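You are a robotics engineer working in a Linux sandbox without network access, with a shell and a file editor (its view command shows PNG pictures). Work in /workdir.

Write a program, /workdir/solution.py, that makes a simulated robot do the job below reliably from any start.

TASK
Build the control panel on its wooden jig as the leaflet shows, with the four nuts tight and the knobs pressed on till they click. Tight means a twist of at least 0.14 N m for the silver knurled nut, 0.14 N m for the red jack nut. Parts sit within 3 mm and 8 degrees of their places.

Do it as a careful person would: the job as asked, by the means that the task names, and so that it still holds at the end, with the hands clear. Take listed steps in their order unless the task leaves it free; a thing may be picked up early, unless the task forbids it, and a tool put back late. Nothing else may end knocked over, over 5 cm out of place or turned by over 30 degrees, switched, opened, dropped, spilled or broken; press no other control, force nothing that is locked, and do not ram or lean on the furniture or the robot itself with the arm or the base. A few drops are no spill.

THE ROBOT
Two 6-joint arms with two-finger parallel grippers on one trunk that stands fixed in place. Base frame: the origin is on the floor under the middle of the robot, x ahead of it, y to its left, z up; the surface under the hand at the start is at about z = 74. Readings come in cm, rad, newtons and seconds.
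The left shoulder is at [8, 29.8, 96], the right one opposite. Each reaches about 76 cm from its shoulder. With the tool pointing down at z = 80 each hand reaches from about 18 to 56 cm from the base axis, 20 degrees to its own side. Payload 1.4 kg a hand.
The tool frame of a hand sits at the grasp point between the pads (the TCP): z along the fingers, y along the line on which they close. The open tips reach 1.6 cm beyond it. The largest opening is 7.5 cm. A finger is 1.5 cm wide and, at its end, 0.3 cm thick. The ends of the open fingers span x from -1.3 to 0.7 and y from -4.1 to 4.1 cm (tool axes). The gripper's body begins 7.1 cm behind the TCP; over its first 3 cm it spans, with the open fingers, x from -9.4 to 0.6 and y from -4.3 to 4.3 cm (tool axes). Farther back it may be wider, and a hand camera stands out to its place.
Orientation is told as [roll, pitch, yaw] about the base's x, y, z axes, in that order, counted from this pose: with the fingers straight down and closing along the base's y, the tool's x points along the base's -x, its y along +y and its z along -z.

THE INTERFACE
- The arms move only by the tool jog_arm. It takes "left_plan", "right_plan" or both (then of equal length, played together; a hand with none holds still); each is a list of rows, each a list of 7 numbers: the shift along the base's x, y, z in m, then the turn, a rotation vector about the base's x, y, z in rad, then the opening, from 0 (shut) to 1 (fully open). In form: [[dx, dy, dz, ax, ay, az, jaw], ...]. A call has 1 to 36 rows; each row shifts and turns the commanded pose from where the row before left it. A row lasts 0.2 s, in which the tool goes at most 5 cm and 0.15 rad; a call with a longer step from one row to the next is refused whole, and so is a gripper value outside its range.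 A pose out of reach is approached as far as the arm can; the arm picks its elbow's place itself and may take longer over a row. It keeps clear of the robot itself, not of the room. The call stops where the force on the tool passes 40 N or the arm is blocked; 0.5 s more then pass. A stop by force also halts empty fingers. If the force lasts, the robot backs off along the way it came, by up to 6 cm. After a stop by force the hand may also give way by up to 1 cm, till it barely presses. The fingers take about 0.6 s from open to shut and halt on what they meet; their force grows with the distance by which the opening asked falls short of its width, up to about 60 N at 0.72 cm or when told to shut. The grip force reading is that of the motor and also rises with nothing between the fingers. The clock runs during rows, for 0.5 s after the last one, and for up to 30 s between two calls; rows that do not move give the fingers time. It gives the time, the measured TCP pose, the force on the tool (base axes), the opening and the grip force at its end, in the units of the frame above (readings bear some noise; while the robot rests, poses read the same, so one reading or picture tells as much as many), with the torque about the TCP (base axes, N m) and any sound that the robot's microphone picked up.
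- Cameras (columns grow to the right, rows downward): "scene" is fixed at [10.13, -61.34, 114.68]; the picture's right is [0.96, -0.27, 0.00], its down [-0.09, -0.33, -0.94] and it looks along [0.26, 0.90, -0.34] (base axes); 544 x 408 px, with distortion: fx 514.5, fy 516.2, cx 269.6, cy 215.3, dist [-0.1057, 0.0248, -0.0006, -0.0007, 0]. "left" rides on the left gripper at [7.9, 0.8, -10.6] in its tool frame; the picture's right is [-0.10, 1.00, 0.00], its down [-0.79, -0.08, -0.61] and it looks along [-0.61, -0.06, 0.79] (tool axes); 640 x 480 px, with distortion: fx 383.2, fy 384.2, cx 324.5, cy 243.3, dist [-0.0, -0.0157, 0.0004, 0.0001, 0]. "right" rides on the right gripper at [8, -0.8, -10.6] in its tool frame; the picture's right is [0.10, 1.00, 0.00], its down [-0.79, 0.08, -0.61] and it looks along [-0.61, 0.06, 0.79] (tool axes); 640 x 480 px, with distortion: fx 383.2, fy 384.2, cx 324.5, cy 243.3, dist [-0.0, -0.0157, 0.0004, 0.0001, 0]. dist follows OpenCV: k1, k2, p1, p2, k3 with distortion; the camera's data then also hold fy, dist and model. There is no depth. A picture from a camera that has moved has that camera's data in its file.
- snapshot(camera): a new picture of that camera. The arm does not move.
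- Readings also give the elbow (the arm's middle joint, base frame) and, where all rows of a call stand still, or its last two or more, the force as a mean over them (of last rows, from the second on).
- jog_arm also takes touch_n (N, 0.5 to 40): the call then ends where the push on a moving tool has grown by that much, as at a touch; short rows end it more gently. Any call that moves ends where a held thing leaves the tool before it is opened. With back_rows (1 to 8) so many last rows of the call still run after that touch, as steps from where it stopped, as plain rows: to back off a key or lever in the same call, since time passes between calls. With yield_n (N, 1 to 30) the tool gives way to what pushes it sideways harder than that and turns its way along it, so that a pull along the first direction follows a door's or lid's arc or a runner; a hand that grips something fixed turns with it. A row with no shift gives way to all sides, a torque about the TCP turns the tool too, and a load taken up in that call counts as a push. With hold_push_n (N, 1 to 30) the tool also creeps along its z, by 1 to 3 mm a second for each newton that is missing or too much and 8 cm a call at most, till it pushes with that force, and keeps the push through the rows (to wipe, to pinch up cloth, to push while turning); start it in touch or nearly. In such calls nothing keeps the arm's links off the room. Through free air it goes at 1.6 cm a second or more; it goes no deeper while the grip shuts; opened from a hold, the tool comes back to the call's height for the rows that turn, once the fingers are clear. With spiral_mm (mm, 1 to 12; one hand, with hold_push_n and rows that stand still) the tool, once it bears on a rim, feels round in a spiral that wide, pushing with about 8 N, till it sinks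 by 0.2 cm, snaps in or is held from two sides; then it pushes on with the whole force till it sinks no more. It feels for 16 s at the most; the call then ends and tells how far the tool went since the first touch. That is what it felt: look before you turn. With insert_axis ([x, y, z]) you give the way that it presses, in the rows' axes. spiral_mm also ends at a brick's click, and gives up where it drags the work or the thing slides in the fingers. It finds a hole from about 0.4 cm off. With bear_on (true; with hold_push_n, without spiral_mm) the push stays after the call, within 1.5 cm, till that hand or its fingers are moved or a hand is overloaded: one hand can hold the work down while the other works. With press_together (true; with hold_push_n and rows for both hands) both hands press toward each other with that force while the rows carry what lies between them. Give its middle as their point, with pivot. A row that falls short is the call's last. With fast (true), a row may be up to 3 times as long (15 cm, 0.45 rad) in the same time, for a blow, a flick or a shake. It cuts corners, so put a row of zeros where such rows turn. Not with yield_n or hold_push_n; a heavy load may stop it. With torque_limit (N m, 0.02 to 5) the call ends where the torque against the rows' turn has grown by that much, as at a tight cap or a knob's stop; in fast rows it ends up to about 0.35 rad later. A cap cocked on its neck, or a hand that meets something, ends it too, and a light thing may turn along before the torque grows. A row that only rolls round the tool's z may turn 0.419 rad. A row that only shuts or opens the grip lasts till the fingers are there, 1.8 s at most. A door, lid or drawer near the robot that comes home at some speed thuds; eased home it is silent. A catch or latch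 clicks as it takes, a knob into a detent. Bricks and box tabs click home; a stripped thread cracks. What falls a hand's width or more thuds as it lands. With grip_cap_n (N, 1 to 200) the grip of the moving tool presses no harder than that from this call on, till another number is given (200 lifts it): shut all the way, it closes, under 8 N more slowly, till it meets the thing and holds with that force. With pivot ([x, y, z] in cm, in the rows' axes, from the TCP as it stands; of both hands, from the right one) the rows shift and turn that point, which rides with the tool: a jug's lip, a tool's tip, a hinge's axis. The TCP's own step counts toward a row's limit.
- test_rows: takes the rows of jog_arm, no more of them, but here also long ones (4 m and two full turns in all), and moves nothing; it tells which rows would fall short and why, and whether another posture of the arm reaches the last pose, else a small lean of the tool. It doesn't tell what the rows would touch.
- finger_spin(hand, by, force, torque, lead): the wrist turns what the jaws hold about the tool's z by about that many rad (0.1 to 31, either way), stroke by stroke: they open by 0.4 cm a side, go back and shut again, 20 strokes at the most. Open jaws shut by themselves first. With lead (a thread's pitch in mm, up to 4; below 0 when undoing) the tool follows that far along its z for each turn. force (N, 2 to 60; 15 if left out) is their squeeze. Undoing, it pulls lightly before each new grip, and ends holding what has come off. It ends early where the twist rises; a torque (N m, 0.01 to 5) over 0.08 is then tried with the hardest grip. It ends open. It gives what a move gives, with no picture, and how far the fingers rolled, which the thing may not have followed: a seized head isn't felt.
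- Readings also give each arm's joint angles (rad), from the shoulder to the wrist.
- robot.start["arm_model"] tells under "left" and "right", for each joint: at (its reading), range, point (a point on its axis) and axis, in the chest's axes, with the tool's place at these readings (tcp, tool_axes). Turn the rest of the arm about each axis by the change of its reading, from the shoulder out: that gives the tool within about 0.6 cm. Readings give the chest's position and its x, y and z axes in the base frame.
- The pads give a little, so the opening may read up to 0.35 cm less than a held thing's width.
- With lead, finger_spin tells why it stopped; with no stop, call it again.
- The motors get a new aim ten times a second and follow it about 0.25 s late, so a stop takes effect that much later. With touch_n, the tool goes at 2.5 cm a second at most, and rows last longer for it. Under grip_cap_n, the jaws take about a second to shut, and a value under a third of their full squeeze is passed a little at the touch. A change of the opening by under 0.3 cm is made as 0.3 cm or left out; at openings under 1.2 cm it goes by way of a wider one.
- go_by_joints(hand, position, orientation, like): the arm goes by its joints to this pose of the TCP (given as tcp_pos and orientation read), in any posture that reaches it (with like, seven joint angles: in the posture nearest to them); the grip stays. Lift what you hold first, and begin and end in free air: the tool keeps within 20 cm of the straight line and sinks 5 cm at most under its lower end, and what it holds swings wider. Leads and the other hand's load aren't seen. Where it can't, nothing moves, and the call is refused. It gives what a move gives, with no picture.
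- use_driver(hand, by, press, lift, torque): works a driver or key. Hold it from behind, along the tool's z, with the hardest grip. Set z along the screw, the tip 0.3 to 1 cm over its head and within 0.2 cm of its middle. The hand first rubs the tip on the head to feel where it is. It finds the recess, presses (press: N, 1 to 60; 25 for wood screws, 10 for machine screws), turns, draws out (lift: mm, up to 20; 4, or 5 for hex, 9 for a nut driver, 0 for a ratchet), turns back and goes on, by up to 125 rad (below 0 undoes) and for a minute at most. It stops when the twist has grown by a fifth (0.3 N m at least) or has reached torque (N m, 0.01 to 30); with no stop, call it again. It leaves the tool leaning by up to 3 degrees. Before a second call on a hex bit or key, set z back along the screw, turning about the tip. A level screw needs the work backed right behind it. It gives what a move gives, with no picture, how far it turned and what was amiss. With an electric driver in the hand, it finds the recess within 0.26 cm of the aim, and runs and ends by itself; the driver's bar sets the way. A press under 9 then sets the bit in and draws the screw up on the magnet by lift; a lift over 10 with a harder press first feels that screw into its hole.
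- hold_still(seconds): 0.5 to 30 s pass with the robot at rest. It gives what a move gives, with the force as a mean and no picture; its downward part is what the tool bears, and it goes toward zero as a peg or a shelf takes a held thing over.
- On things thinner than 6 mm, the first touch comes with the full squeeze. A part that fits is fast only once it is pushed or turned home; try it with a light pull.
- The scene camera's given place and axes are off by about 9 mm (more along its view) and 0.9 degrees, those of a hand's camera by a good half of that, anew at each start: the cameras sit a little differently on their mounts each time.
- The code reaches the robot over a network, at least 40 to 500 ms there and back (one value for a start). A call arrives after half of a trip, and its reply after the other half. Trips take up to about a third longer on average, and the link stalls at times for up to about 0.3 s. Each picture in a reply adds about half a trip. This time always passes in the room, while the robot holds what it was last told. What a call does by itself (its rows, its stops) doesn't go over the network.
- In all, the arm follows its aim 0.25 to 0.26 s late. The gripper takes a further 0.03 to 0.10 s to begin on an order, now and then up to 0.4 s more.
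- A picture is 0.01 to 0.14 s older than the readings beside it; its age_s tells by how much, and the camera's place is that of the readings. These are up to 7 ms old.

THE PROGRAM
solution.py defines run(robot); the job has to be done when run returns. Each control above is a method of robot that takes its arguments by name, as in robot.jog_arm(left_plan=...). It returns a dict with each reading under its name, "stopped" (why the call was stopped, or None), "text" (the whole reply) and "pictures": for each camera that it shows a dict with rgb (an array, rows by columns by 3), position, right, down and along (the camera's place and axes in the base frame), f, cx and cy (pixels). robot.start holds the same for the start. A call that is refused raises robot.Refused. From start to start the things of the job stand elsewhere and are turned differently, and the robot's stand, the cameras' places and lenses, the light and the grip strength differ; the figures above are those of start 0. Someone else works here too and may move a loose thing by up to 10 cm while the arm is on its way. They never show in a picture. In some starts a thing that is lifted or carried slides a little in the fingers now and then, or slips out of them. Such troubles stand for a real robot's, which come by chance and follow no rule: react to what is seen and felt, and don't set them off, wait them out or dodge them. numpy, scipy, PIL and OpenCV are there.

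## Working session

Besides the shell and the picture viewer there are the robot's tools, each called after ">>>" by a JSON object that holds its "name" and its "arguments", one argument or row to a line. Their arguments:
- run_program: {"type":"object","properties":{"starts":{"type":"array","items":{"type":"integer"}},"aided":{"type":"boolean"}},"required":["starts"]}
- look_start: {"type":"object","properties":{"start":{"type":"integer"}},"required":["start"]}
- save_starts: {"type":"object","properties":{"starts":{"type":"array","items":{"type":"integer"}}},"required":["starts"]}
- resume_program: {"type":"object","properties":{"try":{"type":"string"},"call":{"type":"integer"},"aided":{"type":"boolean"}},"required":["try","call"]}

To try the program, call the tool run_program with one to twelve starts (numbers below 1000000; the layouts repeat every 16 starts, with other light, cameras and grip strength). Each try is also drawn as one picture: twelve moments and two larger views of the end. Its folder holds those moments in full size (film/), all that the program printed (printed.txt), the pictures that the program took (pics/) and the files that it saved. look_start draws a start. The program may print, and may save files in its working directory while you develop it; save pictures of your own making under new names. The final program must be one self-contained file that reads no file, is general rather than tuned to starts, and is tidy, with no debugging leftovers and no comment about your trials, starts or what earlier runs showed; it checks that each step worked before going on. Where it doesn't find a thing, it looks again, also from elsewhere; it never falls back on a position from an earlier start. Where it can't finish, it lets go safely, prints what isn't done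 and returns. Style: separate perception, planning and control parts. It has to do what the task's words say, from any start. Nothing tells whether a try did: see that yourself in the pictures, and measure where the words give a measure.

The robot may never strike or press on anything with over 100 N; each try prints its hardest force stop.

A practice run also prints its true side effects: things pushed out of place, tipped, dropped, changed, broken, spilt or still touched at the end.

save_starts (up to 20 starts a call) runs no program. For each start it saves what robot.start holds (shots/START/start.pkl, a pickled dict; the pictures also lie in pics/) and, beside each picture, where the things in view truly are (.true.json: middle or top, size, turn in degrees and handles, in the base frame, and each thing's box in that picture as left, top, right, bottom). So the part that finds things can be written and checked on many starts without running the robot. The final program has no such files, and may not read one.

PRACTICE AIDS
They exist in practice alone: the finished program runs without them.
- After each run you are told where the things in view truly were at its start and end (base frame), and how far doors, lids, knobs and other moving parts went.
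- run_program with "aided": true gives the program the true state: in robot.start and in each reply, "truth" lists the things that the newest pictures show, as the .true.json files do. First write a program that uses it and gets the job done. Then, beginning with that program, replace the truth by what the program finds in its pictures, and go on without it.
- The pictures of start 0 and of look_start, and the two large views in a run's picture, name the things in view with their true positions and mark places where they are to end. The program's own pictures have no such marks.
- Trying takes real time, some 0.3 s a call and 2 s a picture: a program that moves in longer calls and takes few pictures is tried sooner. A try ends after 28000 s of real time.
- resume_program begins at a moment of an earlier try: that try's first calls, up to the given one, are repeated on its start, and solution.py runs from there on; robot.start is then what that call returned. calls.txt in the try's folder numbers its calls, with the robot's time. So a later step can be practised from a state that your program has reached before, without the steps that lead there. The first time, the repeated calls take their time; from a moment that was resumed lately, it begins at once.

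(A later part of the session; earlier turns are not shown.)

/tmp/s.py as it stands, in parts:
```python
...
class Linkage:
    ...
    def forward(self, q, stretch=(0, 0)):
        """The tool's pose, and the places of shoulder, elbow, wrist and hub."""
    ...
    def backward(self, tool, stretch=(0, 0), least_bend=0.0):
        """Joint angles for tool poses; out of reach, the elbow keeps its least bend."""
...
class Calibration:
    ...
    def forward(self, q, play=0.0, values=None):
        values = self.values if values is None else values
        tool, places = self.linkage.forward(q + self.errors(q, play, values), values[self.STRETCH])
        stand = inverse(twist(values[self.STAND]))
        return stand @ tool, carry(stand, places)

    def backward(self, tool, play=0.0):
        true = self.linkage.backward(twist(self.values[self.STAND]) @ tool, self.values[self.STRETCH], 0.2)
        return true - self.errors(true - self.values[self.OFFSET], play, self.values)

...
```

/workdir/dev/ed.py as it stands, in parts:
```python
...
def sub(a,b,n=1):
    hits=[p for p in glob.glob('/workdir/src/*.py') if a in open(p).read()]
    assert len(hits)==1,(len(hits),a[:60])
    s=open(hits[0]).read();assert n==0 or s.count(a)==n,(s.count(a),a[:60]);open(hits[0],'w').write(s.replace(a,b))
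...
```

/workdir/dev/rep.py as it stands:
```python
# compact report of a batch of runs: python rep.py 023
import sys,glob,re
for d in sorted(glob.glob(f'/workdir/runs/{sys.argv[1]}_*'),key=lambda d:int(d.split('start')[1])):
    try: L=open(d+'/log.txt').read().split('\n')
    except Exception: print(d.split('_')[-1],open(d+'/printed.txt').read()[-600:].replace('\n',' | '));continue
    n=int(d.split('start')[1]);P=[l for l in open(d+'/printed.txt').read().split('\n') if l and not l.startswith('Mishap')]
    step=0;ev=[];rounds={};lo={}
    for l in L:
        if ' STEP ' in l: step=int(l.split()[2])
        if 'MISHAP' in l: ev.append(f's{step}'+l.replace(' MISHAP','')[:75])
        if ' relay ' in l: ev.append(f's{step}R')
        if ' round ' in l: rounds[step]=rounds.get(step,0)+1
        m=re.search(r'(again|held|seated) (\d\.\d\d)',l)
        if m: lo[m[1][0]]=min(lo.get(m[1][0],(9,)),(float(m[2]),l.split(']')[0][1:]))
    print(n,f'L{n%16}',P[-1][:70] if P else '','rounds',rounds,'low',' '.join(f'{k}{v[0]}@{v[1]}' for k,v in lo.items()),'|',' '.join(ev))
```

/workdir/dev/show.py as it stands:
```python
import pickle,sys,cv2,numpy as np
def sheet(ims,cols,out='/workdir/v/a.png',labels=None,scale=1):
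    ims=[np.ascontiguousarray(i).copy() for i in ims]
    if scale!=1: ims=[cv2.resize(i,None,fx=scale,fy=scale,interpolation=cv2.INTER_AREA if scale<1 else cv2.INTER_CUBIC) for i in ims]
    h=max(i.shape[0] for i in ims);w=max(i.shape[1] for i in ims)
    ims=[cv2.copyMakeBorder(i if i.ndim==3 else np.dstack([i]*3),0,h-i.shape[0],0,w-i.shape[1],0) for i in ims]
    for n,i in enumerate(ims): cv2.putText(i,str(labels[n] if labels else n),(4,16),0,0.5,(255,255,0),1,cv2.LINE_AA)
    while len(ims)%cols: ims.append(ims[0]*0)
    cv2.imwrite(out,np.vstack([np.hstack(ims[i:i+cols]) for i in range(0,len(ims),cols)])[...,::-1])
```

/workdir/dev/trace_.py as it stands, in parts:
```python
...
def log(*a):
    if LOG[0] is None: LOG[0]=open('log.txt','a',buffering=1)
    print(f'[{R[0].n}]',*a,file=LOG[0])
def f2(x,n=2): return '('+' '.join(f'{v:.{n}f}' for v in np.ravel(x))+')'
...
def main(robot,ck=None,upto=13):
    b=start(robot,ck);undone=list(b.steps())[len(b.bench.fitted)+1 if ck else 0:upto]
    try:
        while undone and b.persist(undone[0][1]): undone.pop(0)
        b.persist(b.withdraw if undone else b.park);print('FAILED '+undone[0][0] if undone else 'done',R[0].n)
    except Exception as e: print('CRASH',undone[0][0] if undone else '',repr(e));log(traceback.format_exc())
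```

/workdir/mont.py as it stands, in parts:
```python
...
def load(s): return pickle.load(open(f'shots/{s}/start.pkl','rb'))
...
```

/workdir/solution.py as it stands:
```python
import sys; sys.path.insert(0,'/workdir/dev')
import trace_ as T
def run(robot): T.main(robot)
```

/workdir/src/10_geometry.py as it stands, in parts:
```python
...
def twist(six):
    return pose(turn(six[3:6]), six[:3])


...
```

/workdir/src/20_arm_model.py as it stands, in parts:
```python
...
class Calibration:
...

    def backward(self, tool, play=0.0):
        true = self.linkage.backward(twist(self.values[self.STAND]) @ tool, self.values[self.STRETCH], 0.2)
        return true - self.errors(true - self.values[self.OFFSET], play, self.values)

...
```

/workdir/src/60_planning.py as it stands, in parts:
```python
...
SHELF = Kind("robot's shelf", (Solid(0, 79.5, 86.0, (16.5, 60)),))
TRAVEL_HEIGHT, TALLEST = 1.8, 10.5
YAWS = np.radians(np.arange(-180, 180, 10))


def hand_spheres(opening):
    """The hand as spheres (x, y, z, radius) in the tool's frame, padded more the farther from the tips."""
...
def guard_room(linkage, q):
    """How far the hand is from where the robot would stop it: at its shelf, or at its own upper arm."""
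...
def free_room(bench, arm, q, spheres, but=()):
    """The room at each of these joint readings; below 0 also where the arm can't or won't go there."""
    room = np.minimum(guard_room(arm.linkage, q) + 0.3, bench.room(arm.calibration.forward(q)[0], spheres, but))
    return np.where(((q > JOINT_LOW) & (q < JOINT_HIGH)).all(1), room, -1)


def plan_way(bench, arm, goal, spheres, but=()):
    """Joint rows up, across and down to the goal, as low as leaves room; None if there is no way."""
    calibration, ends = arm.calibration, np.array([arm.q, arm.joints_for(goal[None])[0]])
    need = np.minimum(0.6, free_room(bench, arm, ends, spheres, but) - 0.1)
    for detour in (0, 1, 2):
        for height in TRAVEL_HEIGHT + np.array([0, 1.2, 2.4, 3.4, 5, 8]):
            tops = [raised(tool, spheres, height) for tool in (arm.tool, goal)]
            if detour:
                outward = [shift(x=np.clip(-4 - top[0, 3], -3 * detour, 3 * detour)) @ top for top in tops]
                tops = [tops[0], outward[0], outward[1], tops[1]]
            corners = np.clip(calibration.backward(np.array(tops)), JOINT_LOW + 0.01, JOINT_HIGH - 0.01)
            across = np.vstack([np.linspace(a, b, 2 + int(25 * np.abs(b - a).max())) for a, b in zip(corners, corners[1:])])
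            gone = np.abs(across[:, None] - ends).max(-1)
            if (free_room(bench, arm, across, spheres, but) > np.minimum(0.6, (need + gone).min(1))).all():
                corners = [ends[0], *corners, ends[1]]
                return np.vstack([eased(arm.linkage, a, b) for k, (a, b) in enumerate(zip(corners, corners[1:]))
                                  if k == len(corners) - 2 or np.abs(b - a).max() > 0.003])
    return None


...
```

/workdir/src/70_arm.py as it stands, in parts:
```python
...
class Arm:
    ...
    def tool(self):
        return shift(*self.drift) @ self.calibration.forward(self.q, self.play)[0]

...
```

```bash
cd /workdir; python dev/rep.py 034; n=$(grep -n MISHAP runs/034_start205/log.txt | head -1 | cut -d: -f1); sed -n "$((n-12)),$((n+12))p" runs/034_start205/log.txt | cut -c1-170; grep TEXT runs/034_start205/log.txt | cut -c1-200 | head; head -5 runs/033_start205/calls.txt | cut -c1-300; grep -n -i "reach\|force on" runs/033_start205/calls.txt | cut -c1-260 | head -20
```

```text
200 L8 done 697 rounds {} low a0.0@637 h0.62@209 s0.1@642 | s4R s11[639] the knob is no longer where it was
205 L13 done 746 rounds {} low a0.67@451 h0.58@267 s0.29@182 | s2R s3R s3[166] stopped in row 15 (left hand): the force on the tool passed its limit s7R
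[145]  held 0.78/0.90 (0.05 -0.04 -0.04)(-0 -0 -1) jig 1 (0.03 -0.00 -0.02) err(0.1 -0.1 -0.1)-0
[148]  held 0.82/0.93 (-0.01 0.01 0.00)(0 0 0) jig 1 (-0.03 -0.02 0.05) err(-0.1 0.0 -0.0)-0
[153]   load z-0.70 (0.00 0.05 0.12)(0 -0 -0) F(-1 0 4) M-0.04 o2.26
[156]  seated 0.83 (-0.01 0.01 0.02)(0 0 0) jig 1 err(0.0 0.0 0.0)0
[156] STEP 3 cpu 21
[156] relay jack socket (15.1 5.0 -2.5) left cost 3.5 yaw -141 tilt -30 out(-2.0 -1.6 4.5)
[158]  again 0.93 (-0.01 -0.17 0.00) jig 0 err(-0.0 0.1 0.1)0
[162]  down (-0.04 -0.09 0.28) F(3 -3 7) M0.12 o3.16
[163]  shut F(-2 0 1) M0.01 o1.87
[165]  held 0.79/0.86 (-0.08 -0.01 0.07)(-0 1 1) jig 0 (0.00 0.00 0.00) err(0.1 -0.1 -0.1)0
[166] STOP stopped in row 15 (left hand): the force on the tool passed its limit at 40 N (the readings are from after the
[166] TEXT stops so far: 1, the hardest at 40 N
[166] MISHAP stopped in row 15 (left hand): the force on the tool passed its limit at 40 N (the readings are from after the stop); the commanded pose is now the measured 
[167] TEXT stops so far: 1, the hardest at 40 N
[168] TEXT stops so far: 1, the hardest at 40 N
[169]  held 0.81/0.88 (-0.01 0.00 0.05)(-0 0 0) jig 0 (0.00 0.00 0.00) err(-0.1 -0.1 -0.2)0
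[170] TEXT stops so far: 1, the hardest at 40 N
[171] TEXT stops so far: 1, the hardest at 40 N
[172] TEXT stops so far: 1, the hardest at 40 N
[173] TEXT stops so far: 1, the hardest at 40 N
[173]  down (-0.02 0.04 -0.08) F(-1 2 -0) M-0.01 o1.87
[174] TEXT stops so far: 1, the hardest at 40 N
[175] TEXT stops so far: 1, the hardest at 40 N
[176] TEXT stops so far: 1, the hardest at 40 N
[177]  seated 0.33 (0.11 0.08 0.01)(-2 2 -0) jig 1 err(11.0 5.5 2.0)140
[166] TEXT stops so far: 1, the hardest at 40 N
[167] TEXT stops so far: 1, the hardest at 40 N
[168] TEXT stops so far: 1, the hardest at 40 N
[170] TEXT stops so far: 1, the hardest at 40 N
[171] TEXT stops so far: 1, the hardest at 40 N
[172] TEXT stops so far: 1, the hardest at 40 N
[173] TEXT stops so far: 1, the hardest at 40 N
[174] TEXT stops so far: 1, the hardest at 40 N
[175] TEXT stops so far: 1, the hardest at 40 N
[176] TEXT stops so far: 1, the hardest at 40 N
1 3.2 s jog_arm
2 7.2 s jog_arm
3 9.8 s jog_arm
4 9.9 s snapshot
5 11.6 s jog_arm
```

```bash
cd /workdir; ls runs/034_start205/film; sed -n 160,172p runs/034_start205/calls.txt; ls runs/034_start205 | grep ck_; cat dev/sol_ck.py; cat dev/lib.py | head -60
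```

```text
00_0s.png
01_42s.png
02_84s.png
03_155s.png
04_232s.png
05_324s.png
06_465s.png
07_652s.png
08_856s.png
09_1057s.png
10_1238s.png
11_1448s.png
160 310.2 s jog_arm
161 311.1 s jog_arm
162 312.3 s jog_arm
163 313.7 s jog_arm
164 315.5 s jog_arm
165 315.6 s snapshot
166 319.6 s jog_arm
167 320.4 s jog_arm
168 324.4 s jog_arm
169 324.5 s snapshot
170 325.8 s jog_arm
171 326.6 s jog_arm
172 327.4 s jog_arm
ck_0.pkl
ck_117.pkl
ck_156.pkl
ck_228.pkl
ck_255.pkl
ck_346.pkl
ck_449.pkl
ck_55.pkl
ck_578.pkl
ck_674.pkl
ck_699.pkl
ck_721.pkl
ck_745.pkl
ck_97.pkl
import sys; sys.path.insert(0,'/workdir/dev')
import trace_ as T
from trace_ import *
def run(robot):
    def sd(r,a,aims,**k):
        gap=six(inverse(aims[-1])@a.told)
        log(' sent',a.side,len(aims),gap,f2(a.q),'aimq',f2(a.linkage.backward(aims[-1])))
        if norm(a.told[:3,3]-aims[-1][:3,3])>1.5 and not hasattr(T,'dn'):
            T.dn=1
            log(a.state['text']);log([k for k in a.state]);
            for T_ in aims: log('   ',f2(T_[:3,3],1),f2(a.linkage.backward(T_)),f2(guard_room(a.linkage,a.linkage.backward(T_)[None])))
        if T.R[0].n>112: raise KeyboardInterrupt
    after(Arm,'send',sd)
    try: T.main(robot)
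    except KeyboardInterrupt: pass
import glob,sys,pickle,time,os
sys.path.insert(0,'/workdir/dev')
from show import sheet
for _f in sorted(glob.glob('/workdir/src/[0-9]*.py')): exec(compile(open(_f).read(),_f,'exec'))
np.set_printoptions(precision=3,suppress=True,linewidth=200)
def draw(v,pts,scale=1,col=(0,255,0),im=None,r=1):
    if im is None: im=cv2.resize(v.rgb.clip(0,255).astype(np.uint8),None,fx=scale,fy=scale,interpolation=cv2.INTER_CUBIC)
    for u in v.pixels(pts).reshape(-1,2):
        if abs(u).max()<2000: cv2.circle(im,tuple(np.round(((u+.5)*scale-.5)*16).astype(int)),int(r*12),col,-1,cv2.LINE_AA,4)
    return im
exec(compile(open('/workdir/dev/harness.py').read(),'harness.py','exec'))
```

View /workdir/runs/034_start205/film.png

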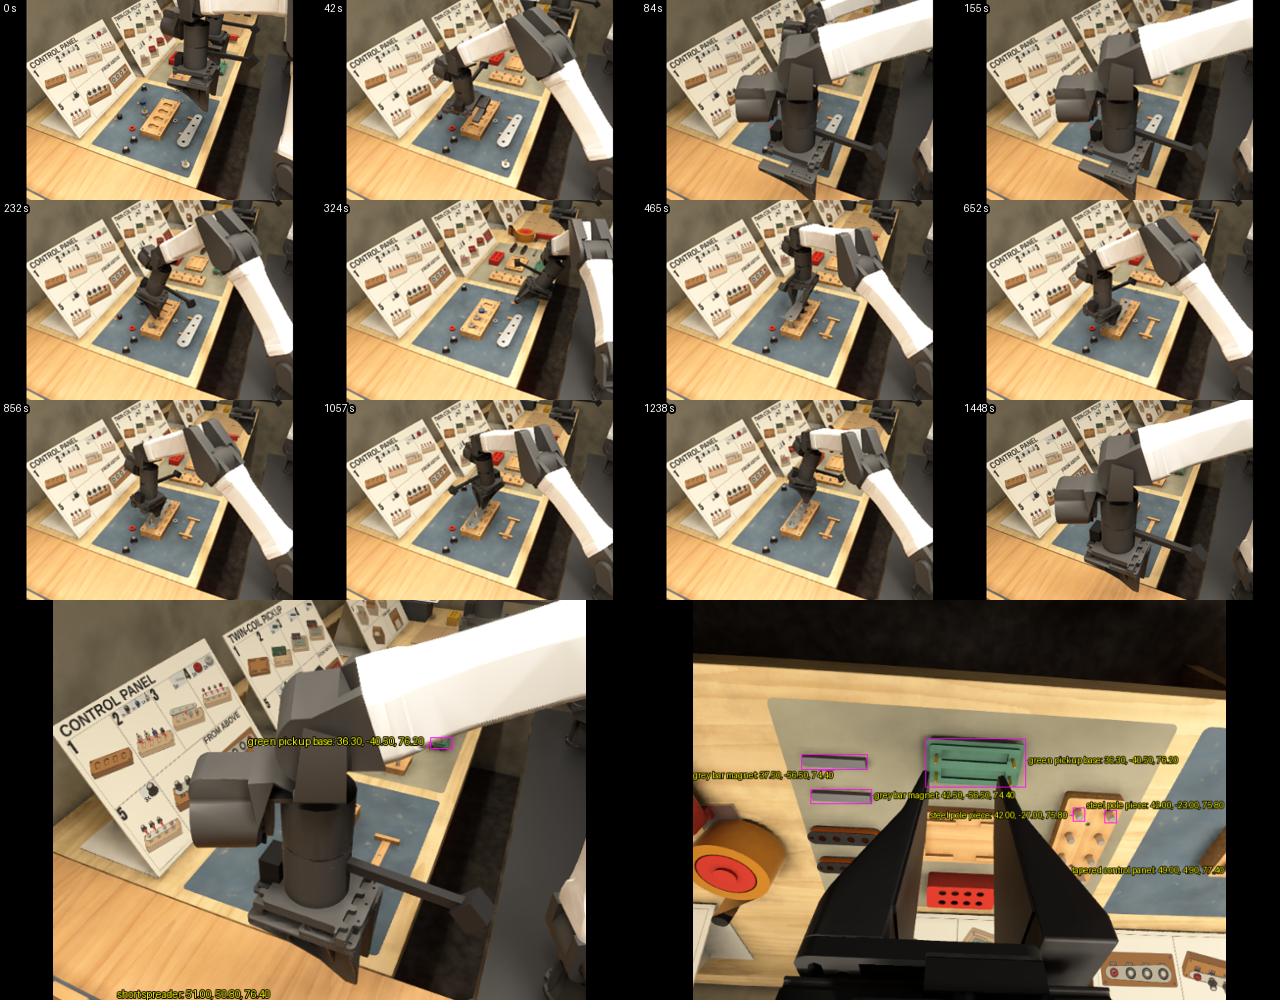

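```bash
cd /workdir; cat > dev/sol_ck.py <<'EOF'
import sys; sys.path.insert(0,'/workdir/dev')
import trace_ as T
from trace_ import *
def run(robot):
    old=Arm.send
    def sd(a,aims,**k):
        q0=a.q
        try: return old(a,aims,**k)
        finally:
            if T.R[0].n>=165:
                log(a.state['text'])
                log('q0',f2(q0),'q',f2(a.q),'tool',f2(a.tool[:3,3]))
                sp=hand_spheres(a.opening)
                for T_ in aims:
                    q=a.linkage.backward(T_)
                    log('   ',f2(T_[:3,3],1),f2(q),f2(guard_room(a.linkage,q[None])),f2(free_room(T.B[0].bench,a,q[None],sp)),f2(a.calibration.forward(q)[0][:3,3],1))
                pickle.dump(dict(aims=aims,b=T.B[0]),open(f'send_{T.R[0].n}.pkl','wb'))
            if T.R[0].n>=167: raise KeyboardInterrupt
    Arm.send=sd
    try: T.main(robot,ck='/workdir/runs/034_start205/ck_156.pkl')
    except KeyboardInterrupt: pass
EOF
cp dev/sol_ck.py solution.py; sed -n 1,80p dev/harness.py
```

```text
# development only: records calls, lets an experiment script run with the sources
import os,re,copy
TRUEJIG={1:(38.1,5.0),7:(38.1,-10),14:(48.1,0)}
NAME={'large volume potentiometer':VOLUME,'blue tone potentiometer':TONE,'black jack socket':JACK,'tapered control panel':PLATE,'silver knurled nut':SILVER_NUT,'red jack nut':RED_NUT,'black skirted knob':KNOB}
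KINDS={k.name:k for k in ROUND_KINDS+(PLATE,JIG,REST,NEIGHBOURS,SHELF)}
def _kind(n): return KINDS[n]
import copyreg; copyreg.pickle(Kind,lambda k:(_kind,(k.name,)))
class Spy:
    def __init__(s,r): s.r=r;s.n=0;s.start=r.start;s.Refused=r.Refused;s.truth=r.start.get('truth');s.pics=0;s.verbose=False
    def __getattr__(s,name):
        if name.startswith('__'): raise AttributeError(name)
        f=getattr(s.r,name)
        def call(**k):
            x=f(**k);s.n+=1
            if x.get('truth') is not None: s.truth=x['truth']
            if name=='snapshot': s.pics+=1
            if x.get('stopped'): print(f'[{s.n}] stopped:',x['stopped'])
            extra=[l for l in x.get('text','').split('\n') if l and not re.match(r'(left|right|time|chest|truth)',l)]
            if extra and name!='snapshot' and not x.get('stopped'): print(f'[{s.n}]',' | '.join(extra)[:300])
            return x
        return call
    def __reduce__(s): return (_nospy,())
def _nospy(): return None
def layout(): return int(re.search(r'start(\d+)',os.getcwd()).group(1))
def truth_things(truth,jig):
    out=[]
    for t in truth:
        k=NAME.get(t['name'])
        if k is None: continue
        c=np.array(t['centre'])-np.r_[jig,76.5];a=np.radians(t.get('yaw',0)+90)
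        if k.has_tab: c[:2]+=(.68 if k is JACK else .58)*np.array([np.cos(a),np.sin(a)])
        c[2]+=.1 if k is PLATE else -k.height/2
        out.append(Thing(k,upright(c,a)))
    return out
def deg(x): return np.degrees(x).round(1)
def sv(name,v,*pts,crop=None,scale=2):
    im=None
    for p,c in zip(pts,[(0,255,0),(255,0,255),(255,255,0)]*9): im=draw(v,p,scale,c,im)
    if im is None: im=draw(v,np.zeros((0,3)),scale)
    if crop: im=im[crop[1]*scale:crop[3]*scale,crop[0]*scale:crop[2]*scale]
    cv2.imwrite(name+'.png',im[...,::-1])

def pack(v):
    d=dict(vars(v));d['rgb']=cv2.imencode('.png',v.rgb.astype(np.uint8))[1];d['free']=np.packbits(v.free);del d['grey'];return d
def unpack(d):
    v=View.__new__(View);vars(v).update(d);v.rgb=cv2.imdecode(d['rgb'],1).astype(np.float32);v.free=np.unpackbits(d['free']).reshape(v.rgb.shape[:2])
    v.grey=cv2.GaussianBlur(v.rgb@np.float32([.5,.5,0]),(0,0),.6);return v

JIGS={0:(33,10),1:(38,5),2:(43,5),3:(43,-10),4:(38,-5),5:(43,0),6:(48,0),7:(38,-10),8:(43,-5),9:(38,-5),10:(38,10),11:(33,-10),12:(38,10),13:(48,5),14:(48,0),15:(33,5)}
def jig_of(n): return np.array(JIGS[n%16])+[.1,0]
def load_survey(d):
    D=pickle.load(open(d+'/survey.pkl','rb'));n=int(re.search(r'start(\d+)',d).group(1))
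    return [unpack(v) for v in D['views']],truth_things(D['truth'],jig_of(n)),D
```

>>> {"name": "resume_program", "arguments": {
  "try": "034_start205",
  "call": 156,
  "aided": true
}}

```text
start 205: the program ran to its end; ended at 322 s after 11 calls; force stops 1, the hardest at 40 N; side effects: cp jack is still touched; picture: runs/035_start205/film.png
truly, at the start (base frame, cm): large volume potentiometer middle [33.1, 21.5, 75.8], turned 35.0 degrees; large volume potentiometer middle [54.9, 4.4, 75.8], turned -112.0 degrees; blue tone potentiometer middle [59.7, -1.2, 75.8], turned 114.0 degrees; black jack socket middle [63.5, 10.5, 75.0], turned 139.0 degrees; tapered control panel middle [36.1, 6.5, 75.1], turned -94.0 degrees; silver knurled nut middle [43.0, 3.9, 74.4], turned -21.0 degrees; silver knurled nut middle [49.2, -14.2, 74.4], turned -3.0 degrees; silver knurled nut middle [45.1, -8.2, 74.4], turned 15.0 degrees; red jack nut middle [55.8, 13.5, 74.4], turned 47.0 degrees; black skirted knob middle [52.5, 18.5, 74.9], turned 94.0 degrees; black skirted knob middle [52.7, 23.5, 74.9], turned 26.0 degrees; black skirted knob middle [62.9, -10.3, 74.9], turned 72.0 degrees; steel pole piece middle [42.0, -23.0, 75.8], turned -90.0 degrees; steel pole piece middle [46.0, -23.0, 75.8], turned -90.0 degrees; steel pole piece middle [42.0, -27.0, 75.8], turned -90.0 degrees; steel pole piece middle [50.0, -23.0, 75.8], turned -90.0 degrees
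truly, at the end (base frame, cm): large volume potentiometer middle [48.5, 11.6, 77.7], turned -90.0 degrees; large volume potentiometer middle [48.5, 7.2, 77.7], turned -90.0 degrees; blue tone potentiometer middle [48.4, 2.8, 77.7], turned -90.0 degrees; black jack socket middle [55.9, 9.4, 82.3], turned 173.0 degrees; tapered control panel middle [36.1, 6.5, 75.1], turned -94.0 degrees; silver knurled nut middle [43.0, 3.9, 74.4], turned -21.0 degrees; silver knurled nut middle [49.2, -14.2, 74.4], turned -3.0 degrees; silver knurled nut middle [45.1, -8.2, 74.4], turned 15.0 degrees; red jack nut middle [55.8, 13.5, 74.4], turned 47.0 degrees; black skirted knob middle [52.5, 18.5, 74.9], turned 94.0 degrees; black skirted knob middle [52.7, 23.5, 74.9], turned 26.0 degrees; black skirted knob middle [62.9, -10.3, 74.9], turned 72.0 degrees; green pickup base middle [36.3, -40.5, 76.2], turned -90.0 degrees; leaflet middle [79.6, 4.3, 87.3], turned -91.0 degrees; grey bar magnet middle [37.5, -56.5, 74.4], turned -90.0 degrees; steel pole piece middle [42.0, -27.0, 75.8], turned -90.0 degrees
Mishap: stopped in row 19 (left hand): the force on the tool passed its limit at 40 N (the readings are from after the stop); the commanded pose is now the measured one
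```

```bash
cd /workdir; cut -c1-190 runs/035_start205/log.txt | head -120
```

```text
[156] STEP 3 cpu 0
[156] relay jack socket (15.1 5.0 -2.5) left cost 3.5 yaw -141 tilt -30 out(-2.0 -1.6 4.5)
[158]  again 0.94 (0.03 -0.15 0.01) jig 0 err(-0.0 0.1 0.1)0
[162]  down (-0.13 0.01 0.22) F(-3 1 3) M-0.02 o3.16
[163]  shut F(-2 1 0) M-0.02 o1.87
[165]  held 0.84/0.86 (-0.10 0.01 0.05)(-0 1 1) jig 0 (0.00 0.00 0.00) err(0.1 0.0 -0.0)-0
[166] STOP stopped in row 19 (left hand): the force on the tool passed its limit at 40 N (the readings are from after the
[166] TEXT stops so far: 1, the hardest at 40 N
[166] MISHAP stopped in row 19 (left hand): the force on the tool passed its limit at 40 N (the readings are from after the stop); the commanded pose is now the measured one
[166] time: 320.9
left_tcp_pos: [55.88, 6.8, 84.44]
left_orientation: [0.243, 0.239, -1.805]
left_contact_force: [-3.3, 1.5, -2.4]
left_wrist_torque: [-0.03, -0.01, 0.03]
left_opening: 1.87
left_finger_force: 22.5
left_joint angles: [0.6, 1.276, 0.0, 0.428, 1.29, 1.876, -1.257]
left_elbow: [28.5, 14.58, 103.7]
right_tcp_pos: [25.66, -42.18, 96.13]
right_orientation: [0.0, 0.068, 0.033]
right_contact_force: [-0.1, -0.2, 0.2]
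right_wrist_torque: [-0.05, -0.03, -0.03]
right_opening: 7.49
right_finger_force: 0.1
right_joint angles: [-0.445, 0.047, 0.0, 1.866, 1.29, 1.602, -0.476]
right_elbow: [8.9, -31.41, 122.41]
left joints allow a turn about the tool's z of: [0.698, 0.0]
chest position: [0.01, 0.02, 95.99]
chest axes: [[1.0, 0.0, 0.0], [0.0, 1.0, 0.0], [0.0, 0.0, 1.0]]
stops so far: 1, the hardest at 40 N
stopped in row 19 (left hand): the force on the tool passed its limit at 40 N (the readings are from after the stop); the commanded pose is now the measured one
[166] q0 (0.60 1.23 0.76 0.93 2.06 -1.89) q (0.60 1.27 0.43 1.29 1.88 -1.26) tool (8.09 3.00 7.33)
[166]     (60.0 7.1 81.6) (0.60 1.25 0.69 0.99 2.04 -1.87) (19.50) (1.20) (12.3 3.1 4.2)
[166]     (60.2 7.1 84.7) (0.59 1.24 0.58 1.11 2.04 -1.87) (18.25) (1.20) (12.4 3.1 7.3)
[166]     (60.1 7.3 87.7) (0.59 1.24 0.47 1.22 2.04 -1.87) (16.91) (1.20) (12.3 3.2 10.3)
[166]     (60.0 7.4 88.8) (0.59 1.23 0.43 1.26 2.04 -1.87) (16.42) (1.20) (12.2 3.3 11.4)
[166]     (59.9 7.4 88.7) (0.59 1.23 0.43 1.26 2.03 -1.85) (16.42) (1.20) (12.0 3.3 11.3)
[166]     (59.7 7.4 88.6) (0.59 1.23 0.44 1.27 2.03 -1.83) (16.43) (1.20) (11.9 3.3 11.2)
[166]     (59.6 7.4 88.5) (0.59 1.23 0.44 1.27 2.02 -1.81) (16.43) (1.20) (11.8 3.3 11.2)
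[166]     (59.4 7.4 88.4) (0.59 1.23 0.44 1.27 2.01 -1.79) (16.44) (1.20) (11.6 3.3 11.1)
[166]     (59.2 7.4 88.3) (0.59 1.23 0.45 1.27 2.00 -1.76) (16.44) (1.20) (11.4 3.3 11.0)
[166]     (59.0 7.4 88.2) (0.59 1.22 0.45 1.27 1.99 -1.72) (16.45) (1.20) (11.2 3.3 10.8)
[166]     (58.8 7.4 88.0) (0.59 1.22 0.46 1.27 1.98 -1.68) (16.46) (1.20) (10.9 3.3 10.7)
[166]     (58.4 7.4 87.8) (0.59 1.22 0.46 1.27 1.97 -1.64) (16.46) (1.20) (10.6 3.3 10.5)
[166]     (58.1 7.3 87.6) (0.59 1.21 0.47 1.27 1.95 -1.59) (16.47) (1.20) (10.2 3.3 10.3)
[166]     (57.6 7.3 87.4) (0.59 1.21 0.48 1.27 1.93 -1.53) (16.48) (1.20) (9.8 3.3 10.1)
[166]     (57.1 7.2 87.1) (0.59 1.20 0.49 1.27 1.91 -1.46) (16.49) (1.20) (9.2 3.3 9.9)
[166]     (56.5 7.2 86.8) (0.59 1.20 0.50 1.27 1.89 -1.38) (16.50) (1.20) (8.6 3.2 9.6)
[166]     (55.8 7.0 86.5) (0.59 1.19 0.51 1.27 1.86 -1.30) (16.51) (1.20) (8.0 3.1 9.3)
[166]     (55.1 6.9 86.1) (0.59 1.19 0.52 1.27 1.84 -1.21) (16.51) (1.20) (7.2 2.9 9.0)
[166]     (54.3 6.6 85.8) (0.60 1.18 0.54 1.27 1.81 -1.11) (16.52) (1.20) (6.4 2.7 8.7)
[166]     (53.4 6.4 85.5) (0.60 1.17 0.55 1.27 1.77 -1.01) (16.52) (1.20) (5.5 2.5 8.4)
[166]     (52.4 6.0 85.1) (0.60 1.16 0.57 1.27 1.74 -0.90) (15.80) (1.20) (4.5 2.1 8.1)
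[166]     (51.3 5.6 84.9) (0.60 1.15 0.58 1.28 1.70 -0.78) (14.83) (1.20) (3.4 1.7 7.8)
[166]     (50.2 5.1 84.6) (0.60 1.15 0.60 1.28 1.67 -0.66) (13.90) (1.20) (2.3 1.2 7.6)
[166]     (49.1 4.5 84.4) (0.60 1.14 0.62 1.28 1.63 -0.54) (13.04) (1.20) (1.2 0.7 7.4)
[166]     (48.0 3.8 84.3) (0.60 1.13 0.63 1.28 1.59 -0.41) (12.28) (1.20) (0.1 0.0 7.3)
[166]     (46.9 3.1 84.2) (0.60 1.12 0.65 1.28 1.55 -0.28) (11.67) (1.20) (-1.0 -0.7 7.3)
[166]     (45.8 2.4 84.3) (0.60 1.11 0.67 1.28 1.51 -0.15) (11.22) (1.20) (-2.1 -1.4 7.3)
[166]     (44.8 1.5 84.4) (0.60 1.10 0.69 1.28 1.47 -0.02) (10.97) (1.20) (-3.2 -2.3 7.4)
[166]     (43.8 0.7 84.6) (0.60 1.09 0.71 1.28 1.43 0.10) (10.93) (1.20) (-4.1 -3.1 7.6)
[166]     (42.9 -0.1 84.8) (0.60 1.08 0.72 1.29 1.40 0.23) (11.08) (1.20) (-5.0 -3.9 7.8)
[166]     (42.1 -0.9 85.1) (0.60 1.07 0.74 1.29 1.36 0.35) (11.41) (1.20) (-5.8 -4.8 8.1)
[166]     (41.4 -1.7 85.5) (0.60 1.06 0.76 1.29 1.32 0.46) (11.88) (1.20) (-6.5 -5.6 8.5)
[166]     (40.8 -2.5 85.8) (0.61 1.05 0.77 1.29 1.29 0.57) (12.46) (1.20) (-7.1 -6.3 8.8)
[166]     (40.3 -3.2 86.2) (0.61 1.05 0.79 1.29 1.26 0.68) (13.12) (1.20) (-7.6 -7.0 9.2)
[166]     (39.8 -3.8 86.6) (0.61 1.04 0.80 1.29 1.23 0.77) (13.81) (1.20) (-8.0 -7.7 9.5)
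[166]     (39.5 -4.4 86.9) (0.61 1.03 0.81 1.29 1.20 0.87) (14.50) (1.20) (-8.3 -8.3 9.8)
[167] TEXT stops so far: 1, the hardest at 40 N
[167] time: 321.8
left_tcp_pos: [56.06, 6.67, 84.95]
left_orientation: [0.255, 0.234, -1.801]
left_contact_force: [1.3, -1.8, -1.2]
left_wrist_torque: [0.02, -0.03, -0.01]
left_opening: 1.87
left_finger_force: 22.3
left_joint angles: [0.6, 1.269, 0.0, 0.421, 1.288, 1.876, -1.257]
left_elbow: [28.5, 14.61, 103.81]
right_tcp_pos: [25.66, -42.18, 96.13]
right_orientation: [0.0, 0.068, 0.033]
right_contact_force: [0.1, -0.2, -1.1]
right_wrist_torque: [0.04, 0.03, 0.04]
right_opening: 7.49
right_finger_force: 0.1
right_joint angles: [-0.445, 0.047, 0.0, 1.866, 1.29, 1.602, -0.476]
right_elbow: [8.9, -31.41, 122.41]
left joints allow a turn about the tool's z of: [0.698, 0.0]
chest position: [0.01, 0.02, 95.99]
chest axes: [[1.0, 0.0, 0.0], [0.0, 1.0, 0.0], [0.0, 0.0, 1.0]]
stops so far: 1, the hardest at 40 N
[167] q0 (0.60 1.27 0.43 1.29 1.88 -1.26) q (0.60 1.28 0.41 1.30 1.88 -1.26) tool (8.26 2.86 7.82)
[167]     (55.9 6.8 84.5) (0.60 1.27 0.44 1.28 1.88 -1.26) (16.34) (1.20) (8.0 2.9 7.3)
```

View /workdir/runs/035_start205/film.png

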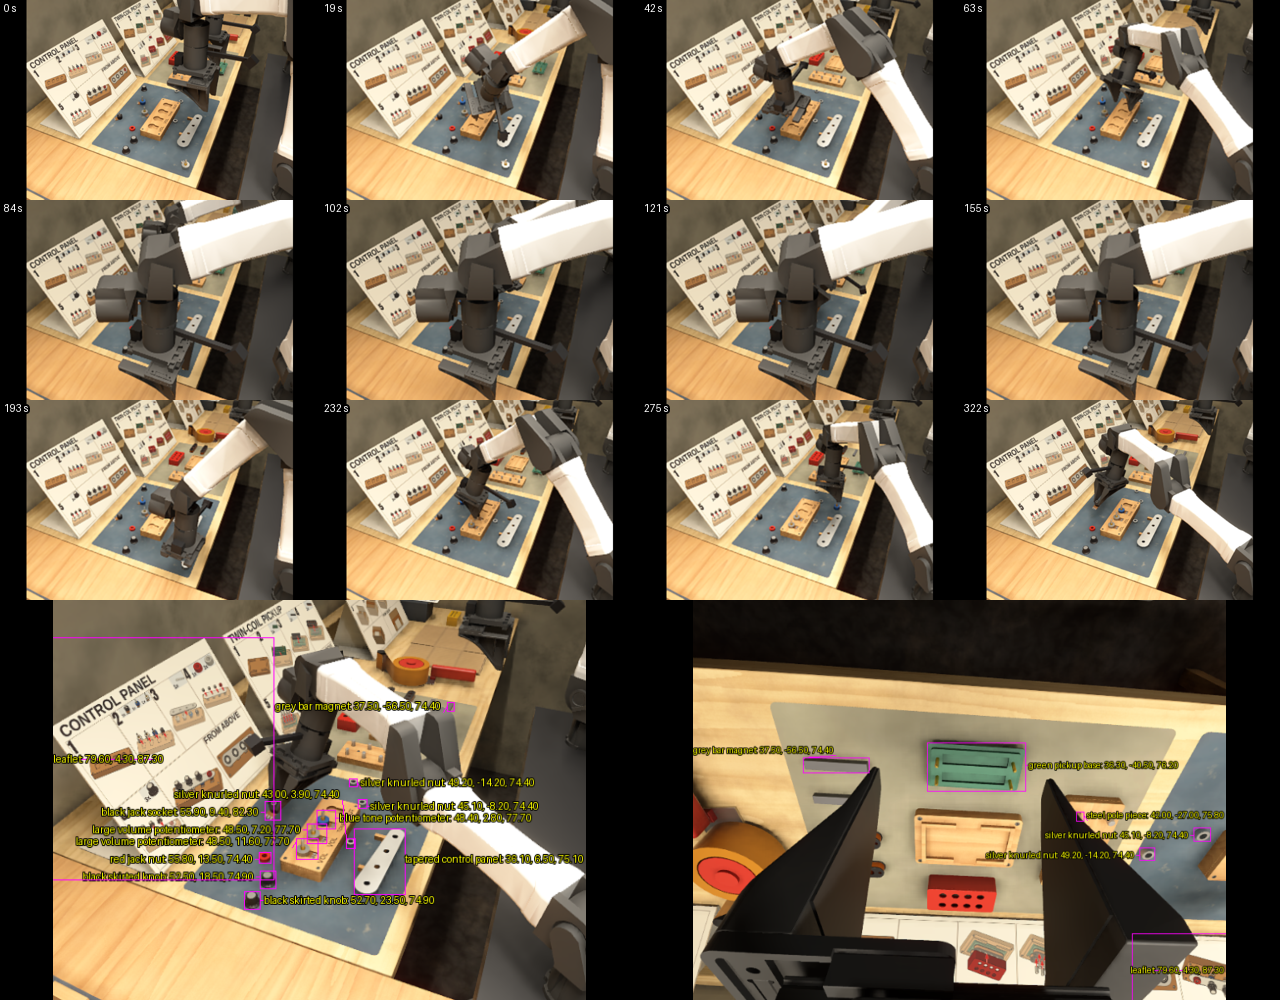

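```bash
cd /workdir; for d in runs/0[2-3]*; do [ -f $d/log.txt ] || continue; grep -n "left the\|no longer\|doesn't sit" $d/log.txt | grep MISHAP | while IFS=: read n rest; do echo "== $d"; sed -n "$((n-2)),$((n))p" $d/log.txt | cut -c1-130 | grep -v STOP; awk -v n=$n 'NR>n && /survey/{print; exit}' $d/log.txt | cut -c1-200; done; done | head -120
```

```text
== runs/020_start3
[184]  shut F(-1 -0 0) M0.03 o3.62
[185] MISHAP stopped in row 3 (right hand): the held thing left the tool; the commanded pose is now the measured one
== runs/021_start3
[183]  shut F(-0 -0 0) M0.02 o3.62
[184] MISHAP stopped in row 3 (right hand): the held thing left the tool; the commanded pose is now the measured one
[212] survey pla(-7 -5) sil(-15 -13) sil(9 4) red(-9 8) kno(-15 -18) sil(-14 11) kno(8 9) kno(5 -20)
== runs/023_start101
[194]  shut F(-0 -0 1) M-0.01 o1.68
[196]  held 0.41/0.00 (0.04 -0.03 0.01)(-0 -0 0) jig 1 (-0.05 -0.03 -0.04) err(0.0 -0.1 -0.1)
[196] MISHAP the silver nut doesn't sit in the fingers as it should
[234] survey sil(-9 11) sil(12 -0) sil(-11 -20) kno(-6 5) red(5 -23) kno(6 4) kno(13 -7)
== runs/023_start101
[242]  shut F(0 -1 -1) M0.00 o1.62
[244]  held 0.31/0.00 (0.06 -0.03 0.01)(-0 -0 0) jig 0 (0.00 0.00 0.00) err(-0.0 -0.1 -0.1)
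[244] MISHAP the silver nut doesn't sit in the fingers as it should
[283] survey sil(-9 11) sil(-11 -20) kno(-6 5) sil(12 -0) kno(13 -7) red(5 -23) kno(6 4)
== runs/023_start101
[290]  shut F(-1 0 0) M0.01 o1.62
[292]  held 0.35/0.00 (0.04 -0.00 0.00)(-0 0 0) jig 0 (0.00 0.00 0.00) err(-0.1 0.0 0.0)
[292] MISHAP the silver nut doesn't sit in the fingers as it should
[330] survey sil(-9 11) sil(12 -0) sil(-11 -20) red(5 -23) kno(13 -7) kno(-6 5) kno(6 4)
== runs/023_start101
[338]  shut F(-1 0 0) M-0.02 o1.65
[340]  held 0.44/0.00 (-0.00 -0.01 -0.00)(0 0 0) jig 0 (0.01 -0.00 0.00) err(0.1 -0.0 0.0)
[340] MISHAP the silver nut doesn't sit in the fingers as it should
[379] survey sil(-9 11) sil(-11 -20) sil(12 -0) kno(-6 5) kno(13 -7) kno(6 4) red(5 -23)
== runs/023_start107
[420] pick silver nut (-16.0 15.6 -2.5) right cost 1.9 yaw 0 tilt -20 out(0.0 0.0 4.5)
[423]  again 0.00 (0.00 0.00 0.00) jig 0 err(-16.8 9.1 -3.5)
[423] MISHAP the silver nut is no longer where it was
[455] survey red(-8 -7) kno(-9 -15) kno(11 -22) kno(1 -19)
== runs/023_start111
[117] relay tone potentiometer (-14.7 19.2 -2.5) left cost 2.6 yaw -19 tilt -25 out(2.0 -0.7 4.5)
[119]  again 0.05 (-0.19 -0.01 0.00) jig 0 err(-8.1 3.2 0.0)-2
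[119] MISHAP the tone potentiometer is no longer where it was
[153] survey pla(-14 7) sil(-6 -5) sil(-6 5) red(7 5) sil(2 -18) kno(9 -9) kno(-1 -13) kno(11 -16) jac(12 8) ton(-6 16)
== runs/024_start112
[108]  held 0.78/0.86 (-0.04 0.01 0.01)(-0 -0 -0) jig 1 (-0.01 -0.02 0.00) err(-0.0 0.0 -0.1)-1
[109] MISHAP stopped in row 9 (left hand): the held thing left the tool; the commanded pose is now the measured one
[142] survey pla(-8 -8) sil(-1 -18) sil(-14 -13) sil(12 -2) kno(-10 14) kno(15 16) kno(12 3) vol(-2 13) red(10 -21) jac(7 8) ton(5 20)
== runs/024_start112
[632]  again 0.00 (0.00 0.00 0.00) jig 1 err(-1.5 7.2 0.0)
[634]  again 0.00 (0.00 0.00 0.00) jig 0 err(-1.5 7.2 0.0)
[634] MISHAP the knob is no longer where it was
[666] survey kno(12 3) kno(16 9)
== runs/024_start114
[142]  again 0.00 (-0.05 0.01 -0.00) jig 1 err(-4.3 4.8 0.0)-11
[144]  again 0.04 (-0.10 0.18 -0.00) jig 1 err(-4.5 4.8 0.0)-11
[144] MISHAP the jack socket is no longer where it was
[177] survey pla(-11 -0) sil(4 14) sil(-16 -9) red(-5 0) sil(6 -15) kno(-10 12) kno(15 1) kno(9 -6) jac(10 4)
== runs/024_start115
[350]  down (0.05 0.05 0.08) F(-0 -0 1) M-0.05 o4.19
[351] MISHAP stopped in row 1 (right hand): the held thing left the tool; the commanded pose is now the measured one
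[386] survey pla(-7 -6) sil(-14 11) sil(-15 -13) sil(9 4) red(-9 8) kno(-15 -18) kno(8 9) kno(5 -20)
== runs/024_start116
[77]  again 0.06 (0.15 0.11 -0.00) jig 0 err(-1.0 -5.3 -0.0)4
[79]  again 0.06 (-0.28 0.27 0.00) jig 0 err(-0.9 -5.7 0.0)5
[79] MISHAP the volume potentiometer is no longer where it was
[111] survey pla(-11 -0) sil(-5 -8) sil(-1 13) red(-12 -12) kno(7 -13) sil(-11 -24) jac(8 13) kno(-5 0) kno(10 -7) ton(-12 18) vol(14 2) vol(17 19)
== runs/024_start119
[201]  held 0.89/0.00 (-0.05 -0.01 0.01)(0 -1 0) jig 1 (0.00 0.02 -0.05) err(-0.0 -0.0 -0.1)0
[202] MISHAP stopped in row 25 (left hand): the held thing left the tool; the commanded pose is now the measured one
[236] survey pla(-9 3) sil(12 -11) red(11 8) sil(3 -13) kno(11 -18) kno(-4 20) sil(5 -21) kno(6 -6)
== runs/024_start119
[559]  held 0.85/0.00 (0.02 -0.00 0.00)(-0 0 0) jig 0 (0.00 0.00 0.00) err(0.1 0.0 0.0)
[560] MISHAP stopped in row 9 (right hand): the held thing left the tool; the commanded pose is now the measured one
[593] survey sil(5 -15) red(11 8) kno(-4 20) kno(11 -18) kno(6 -6)
== runs/024_start120
[612]  again 0.00 (0.00 0.00 0.00) jig 0 err(12.3 -16.4 -4.5)
[614]  again 0.00 (0.00 0.00 0.00) jig 0 err(12.3 -16.4 -4.5)
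[614] MISHAP the knob is no longer where it was
[646] survey kno(-5 -3)
== runs/024_start123
[159]  again 0.00 (0.00 0.00 0.00) jig 0 err(6.1 -1.3 0.0)1
[162]  again 0.01 (-0.02 -0.02 -0.00) jig 1 err(6.1 -1.3 0.0)1
[162] MISHAP the jack socket is no longer where it was
[212] survey pla(-8 -0) sil(9 -13) kno(11 -23) kno(1 -19) sil(8 -2) kno(-9 -15) jac(-1 19)
== runs/024_start127
[216]  again 0.00 (-0.00 0.03 -0.00) jig 1 err(5.2 6.5 -0.0)
[218]  again 0.00 (0.01 0.01 0.00) jig 1 err(5.2 6.5 0.0)
[218] MISHAP the silver nut is no longer where it was
[252] survey sil(-11 -12) sil(-6 5) red(7 5) sil(2 -18) kno(9 -9) kno(-1 -13) kno(11 -16)
== runs/025_start123
[162]  look left 1 eye (1.6 20.5 16.2) drift (-0.02 -0.05 0.02) stand (32.48 -10.40 76.13 -0.01 0.02 -0.00) off (-0.000 0.012 0.00
[162]  again 0.00 (0.05 0.09 0.00) jig 1 err(6.2 -1.2 0.1)1
[162] MISHAP the jack socket is no longer where it was
[210] survey pla(-8 -0) sil(9 -13) kno(11 -23) sil(-16 16) kno(1 -19) kno(-9 -15) jac(-1 19) sil(8 -2)
== runs/029_start115
[381] TEXT left_mean force: [0.35, 0.12, 0.17] | right_mean force: [0.23, 0.54, 0.01]
[382] MISHAP stopped in row 3 (right hand): the held thing left the tool; the commanded pose is now the measured one
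[431] survey sil(-15 -13) red(-9 8) sil(-14 11) kno(-15 -18) kno(8 9) kno(5 -20)
== runs/029_start119
[121]  shut F(-0 -0 2) M-0.04 o2.28
[122] MISHAP stopped in row 5 (left hand): the held thing left the tool; the commanded pose is now the measured one
[156] survey pla(-6 -2) sil(12 -11) sil(3 -13) red(11 8) kno(-4 20) kno(11 -18) sil(5 -21) kno(6 -6) jac(15 16) vol(2 19) ton(5 14)
== runs/029_start119
[242]  held 0.88/0.00 (-0.05 -0.00 -0.00)(0 -1 -0) jig 1 (0.06 0.07 -0.06) err(-0.0 -0.0 -0.0)0
[243] MISHAP stopped in row 20 (left hand): the held thing left the tool; the commanded pose is now the measured one
[277] survey pla(-8 1) sil(3 -13) sil(12 -10) red(11 8) kno(-4 20) kno(11 -18) sil(5 -21) kno(6 -6)
== runs/029_start119
[412]  shut F(0 1 0) M0.00 o1.63
[413] MISHAP stopped in row 5 (right hand): the held thing left the tool; the commanded pose is now the measured one
[446] survey sil(12 -10) red(11 8) kno(11 -18) kno(-4 20) kno(6 -6) sil(5 -21)
== runs/029_start123
[393]  again 0.07 (-0.08 -0.05 -0.00) jig 0 err(-17.0 9.0 -3.5)
[395]  again 0.00 (0.00 0.00 0.00) jig 0 err(-16.9 9.1 -3.5)
[395] MISHAP the silver nut is no longer where it was
[429] survey sil(-16 15) red(-8 -7) kno(11 -23) kno(1 -19) kno(-9 -15)
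== runs/029_start123
[432]  again 0.08 (-0.08 -0.02 -0.00) jig 0 err(-0.1 -0.0 -0.0)
[434]  again 0.00 (0.00 0.00 0.00) jig 0 err(0.0 -0.0 -0.0)
[434] MISHAP the silver nut is no longer where it was
[466] survey red(-8 -7) kno(11 -23) kno(1 -19) kno(-9 -15) sil(-16 16)
== runs/029_start123
[469]  again 0.07 (-0.06 -0.24 -0.00) jig 0 err(-0.1 -0.2 -0.0)
[471]  again 0.00 (0.00 0.00 0.00) jig 0 err(-0.0 0.0 -0.0)
[471] MISHAP the silver nut is no longer where it was
[505] survey sil(-16 16) kno(11 -22) red(-8 -7) kno(1 -19) kno(-9 -15)
== runs/029_start123
```

```bash
cd /workdir; cat dev/ed.py; cat > dev/e40.py <<'EOF'
from ed import *
sub('20_arm_model','''    def backward(self, tool, play=0.0):
        true = self.linkage.backward(twist(self.values[self.STAND]) @ tool, self.values[self.STRETCH], 0.2)''','''    def backward(self, tool, play=0.0, least_bend=0.28):
        true = self.linkage.backward(twist(self.values[self.STAND]) @ tool, self.values[self.STRETCH], least_bend)''')
sub('60_planning','''            corners = np.clip(calibration.backward(np.array(tops)), JOINT_LOW + 0.01, JOINT_HIGH - 0.01)
''','''            corners = np.clip(calibration.backward(np.array(tops), 0.0, TRAVEL_BEND), JOINT_LOW + 0.04, JOINT_HIGH - 0.04)
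''')
sub('60_planning','''TRAVEL_HEIGHT, TALLEST = 1.8, 10.5
''','''TRAVEL_HEIGHT, TALLEST = 1.8, 10.5
TRAVEL_BEND = 0.6  # with a straighter elbow, the joints' friction reads as a large force
''')
EOF
cd dev; python e40.py; cd ..; python - <<'EOF'
import json,glob
f=sorted(glob.glob('/workdir/shots/*/pics/*.true.json')+glob.glob('/workdir/shots/*/*.true.json'))[0]
d=json.load(open(f));print(f);print(json.dumps(d[:2] if isinstance(d,list) else d)[:900])
EOF
```

```text
import glob
def sub(a,b,n=1):
    hits=[p for p in glob.glob('/workdir/src/*.py') if a in open(p).read()]
    assert len(hits)==1,(len(hits),a[:60])
    s=open(hits[0]).read();assert n==0 or s.count(a)==n,(s.count(a),a[:60]);open(hits[0],'w').write(s.replace(a,b))
def redef(name,new,indent=''):
    import re
    pat=re.compile(r'^'+indent+r'def '+name+r'\(.*?(?=^\n*(?:'+indent+r'(?:def |@)|[^\s])|\Z)',re.S|re.M)
    hits=[p for p in glob.glob('/workdir/src/*.py') if re.search(r'^'+indent+'def '+name+r'\(',open(p).read(),re.M)]
    assert len(hits)==1,(name,hits)
    L=open(hits[0]).read().split('\n');i=next(k for k,l in enumerate(L) if l.startswith(indent+'def '+name+'('));j=i+1
    while j<len(L) and (not L[j].strip() or L[j].startswith(indent+' ')): j+=1
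    while not L[j-1].strip(): j-=1
    if not new.strip():
        while j<len(L) and not L[j].strip(): j+=1
    L[i:j]=new.strip('\n').split('\n') if new.strip() else [];open(hits[0],'w').write('\n'.join(L))
def method(name,new): redef(name,new,'    ')
/workdir/shots/0/pics/000_left.true.json
{"time_s": 0.0, "things": [{"name": "large volume potentiometer", "centre": [27.7, 30.6, 75.8], "size": [2.4, 3.5, 3.6], "yaw": -83.0, "tilt": 0, "foot_top_z": [74.0, 77.6], "box": [348, -7, 380, 20]}, {"name": "large volume potentiometer", "centre": [32.5, 23.9, 75.8], "size": [2.4, 3.5, 3.6], "yaw": -105.0, "tilt": 0, "foot_top_z": [74.0, 77.6], "box": [265, 36, 295, 86]}, {"name": "blue tone potentiometer", "centre": [38.5, 29.6, 75.8], "size": [2.4, 3.5, 3.6], "yaw": 72.0, "tilt": 0, "foot_top_z": [74.0, 77.6], "box": [336, 109, 365, 149]}, {"name": "black jack socket", "centre": [41.3, 18.3, 75.0], "size": [2.0, 3.3, 2.1], "yaw": 94.0, "tilt": 0, "foot_top_z": [74.0, 76.1], "box": [219, 145, 244, 178]}, {"name": "tapered control panel", "centre": [25.3, 2.1, 74.8], "size": [17.7, 4.1, 0.2], "yaw": -86.0, "tilt": 24, "foot_top_z": [73.8, 75.9]}, {"name": "silver knurled nut", "centreTraceback (most recent call last):
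  File "/workdir/dev/e40.py", line 2, in <module>
    sub('20_arm_model','''    def backward(self, tool, play=0.0):
    ~~~^^^^^^^^^^^^^^^^^^^^^^^^^^^^^^^^^^^^^^^^^^^^^^^^^^^^^^^^^^
            true = self.linkage.backward(twist(self.values[self.STAND]) @ tool, self.values[self.STRETCH], 0.2)''','''    def backward(self, tool, play=0.0, least_bend=0.28):
            ^^^^^^^^^^^^^^^^^^^^^^^^^^^^^^^^^^^^^^^^^^^^^^^^^^^^^^^^^^^^^^^^^^^^^^^^^^^^^^^^^^^^^^^^^^^^^^^^^^^^^^^^^^^^^^^^^^^^^^^^^^^^^^^^^^^^^^^^^^^^^^^^^^^^^^^^^^^^^^^^^^
            true = self.linkage.backward(twist(self.values[self.STAND]) @ tool, self.values[self.STRETCH], least_bend)''')
            ^^^^^^^^^^^^^^^^^^^^^^^^^^^^^^^^^^^^^^^^^^^^^^^^^^^^^^^^^^^^^^^^^^^^^^^^^^^^^^^^^^^^^^^^^^^^^^^^^^^^^^^^^^^^^^
  File "/workdir/dev/ed.py", line 4, in sub
    assert len(hits)==1,(len(hits),a[:60])
           ^^^^^^^^^^^^
AssertionError: (0, '20_arm_model')
```

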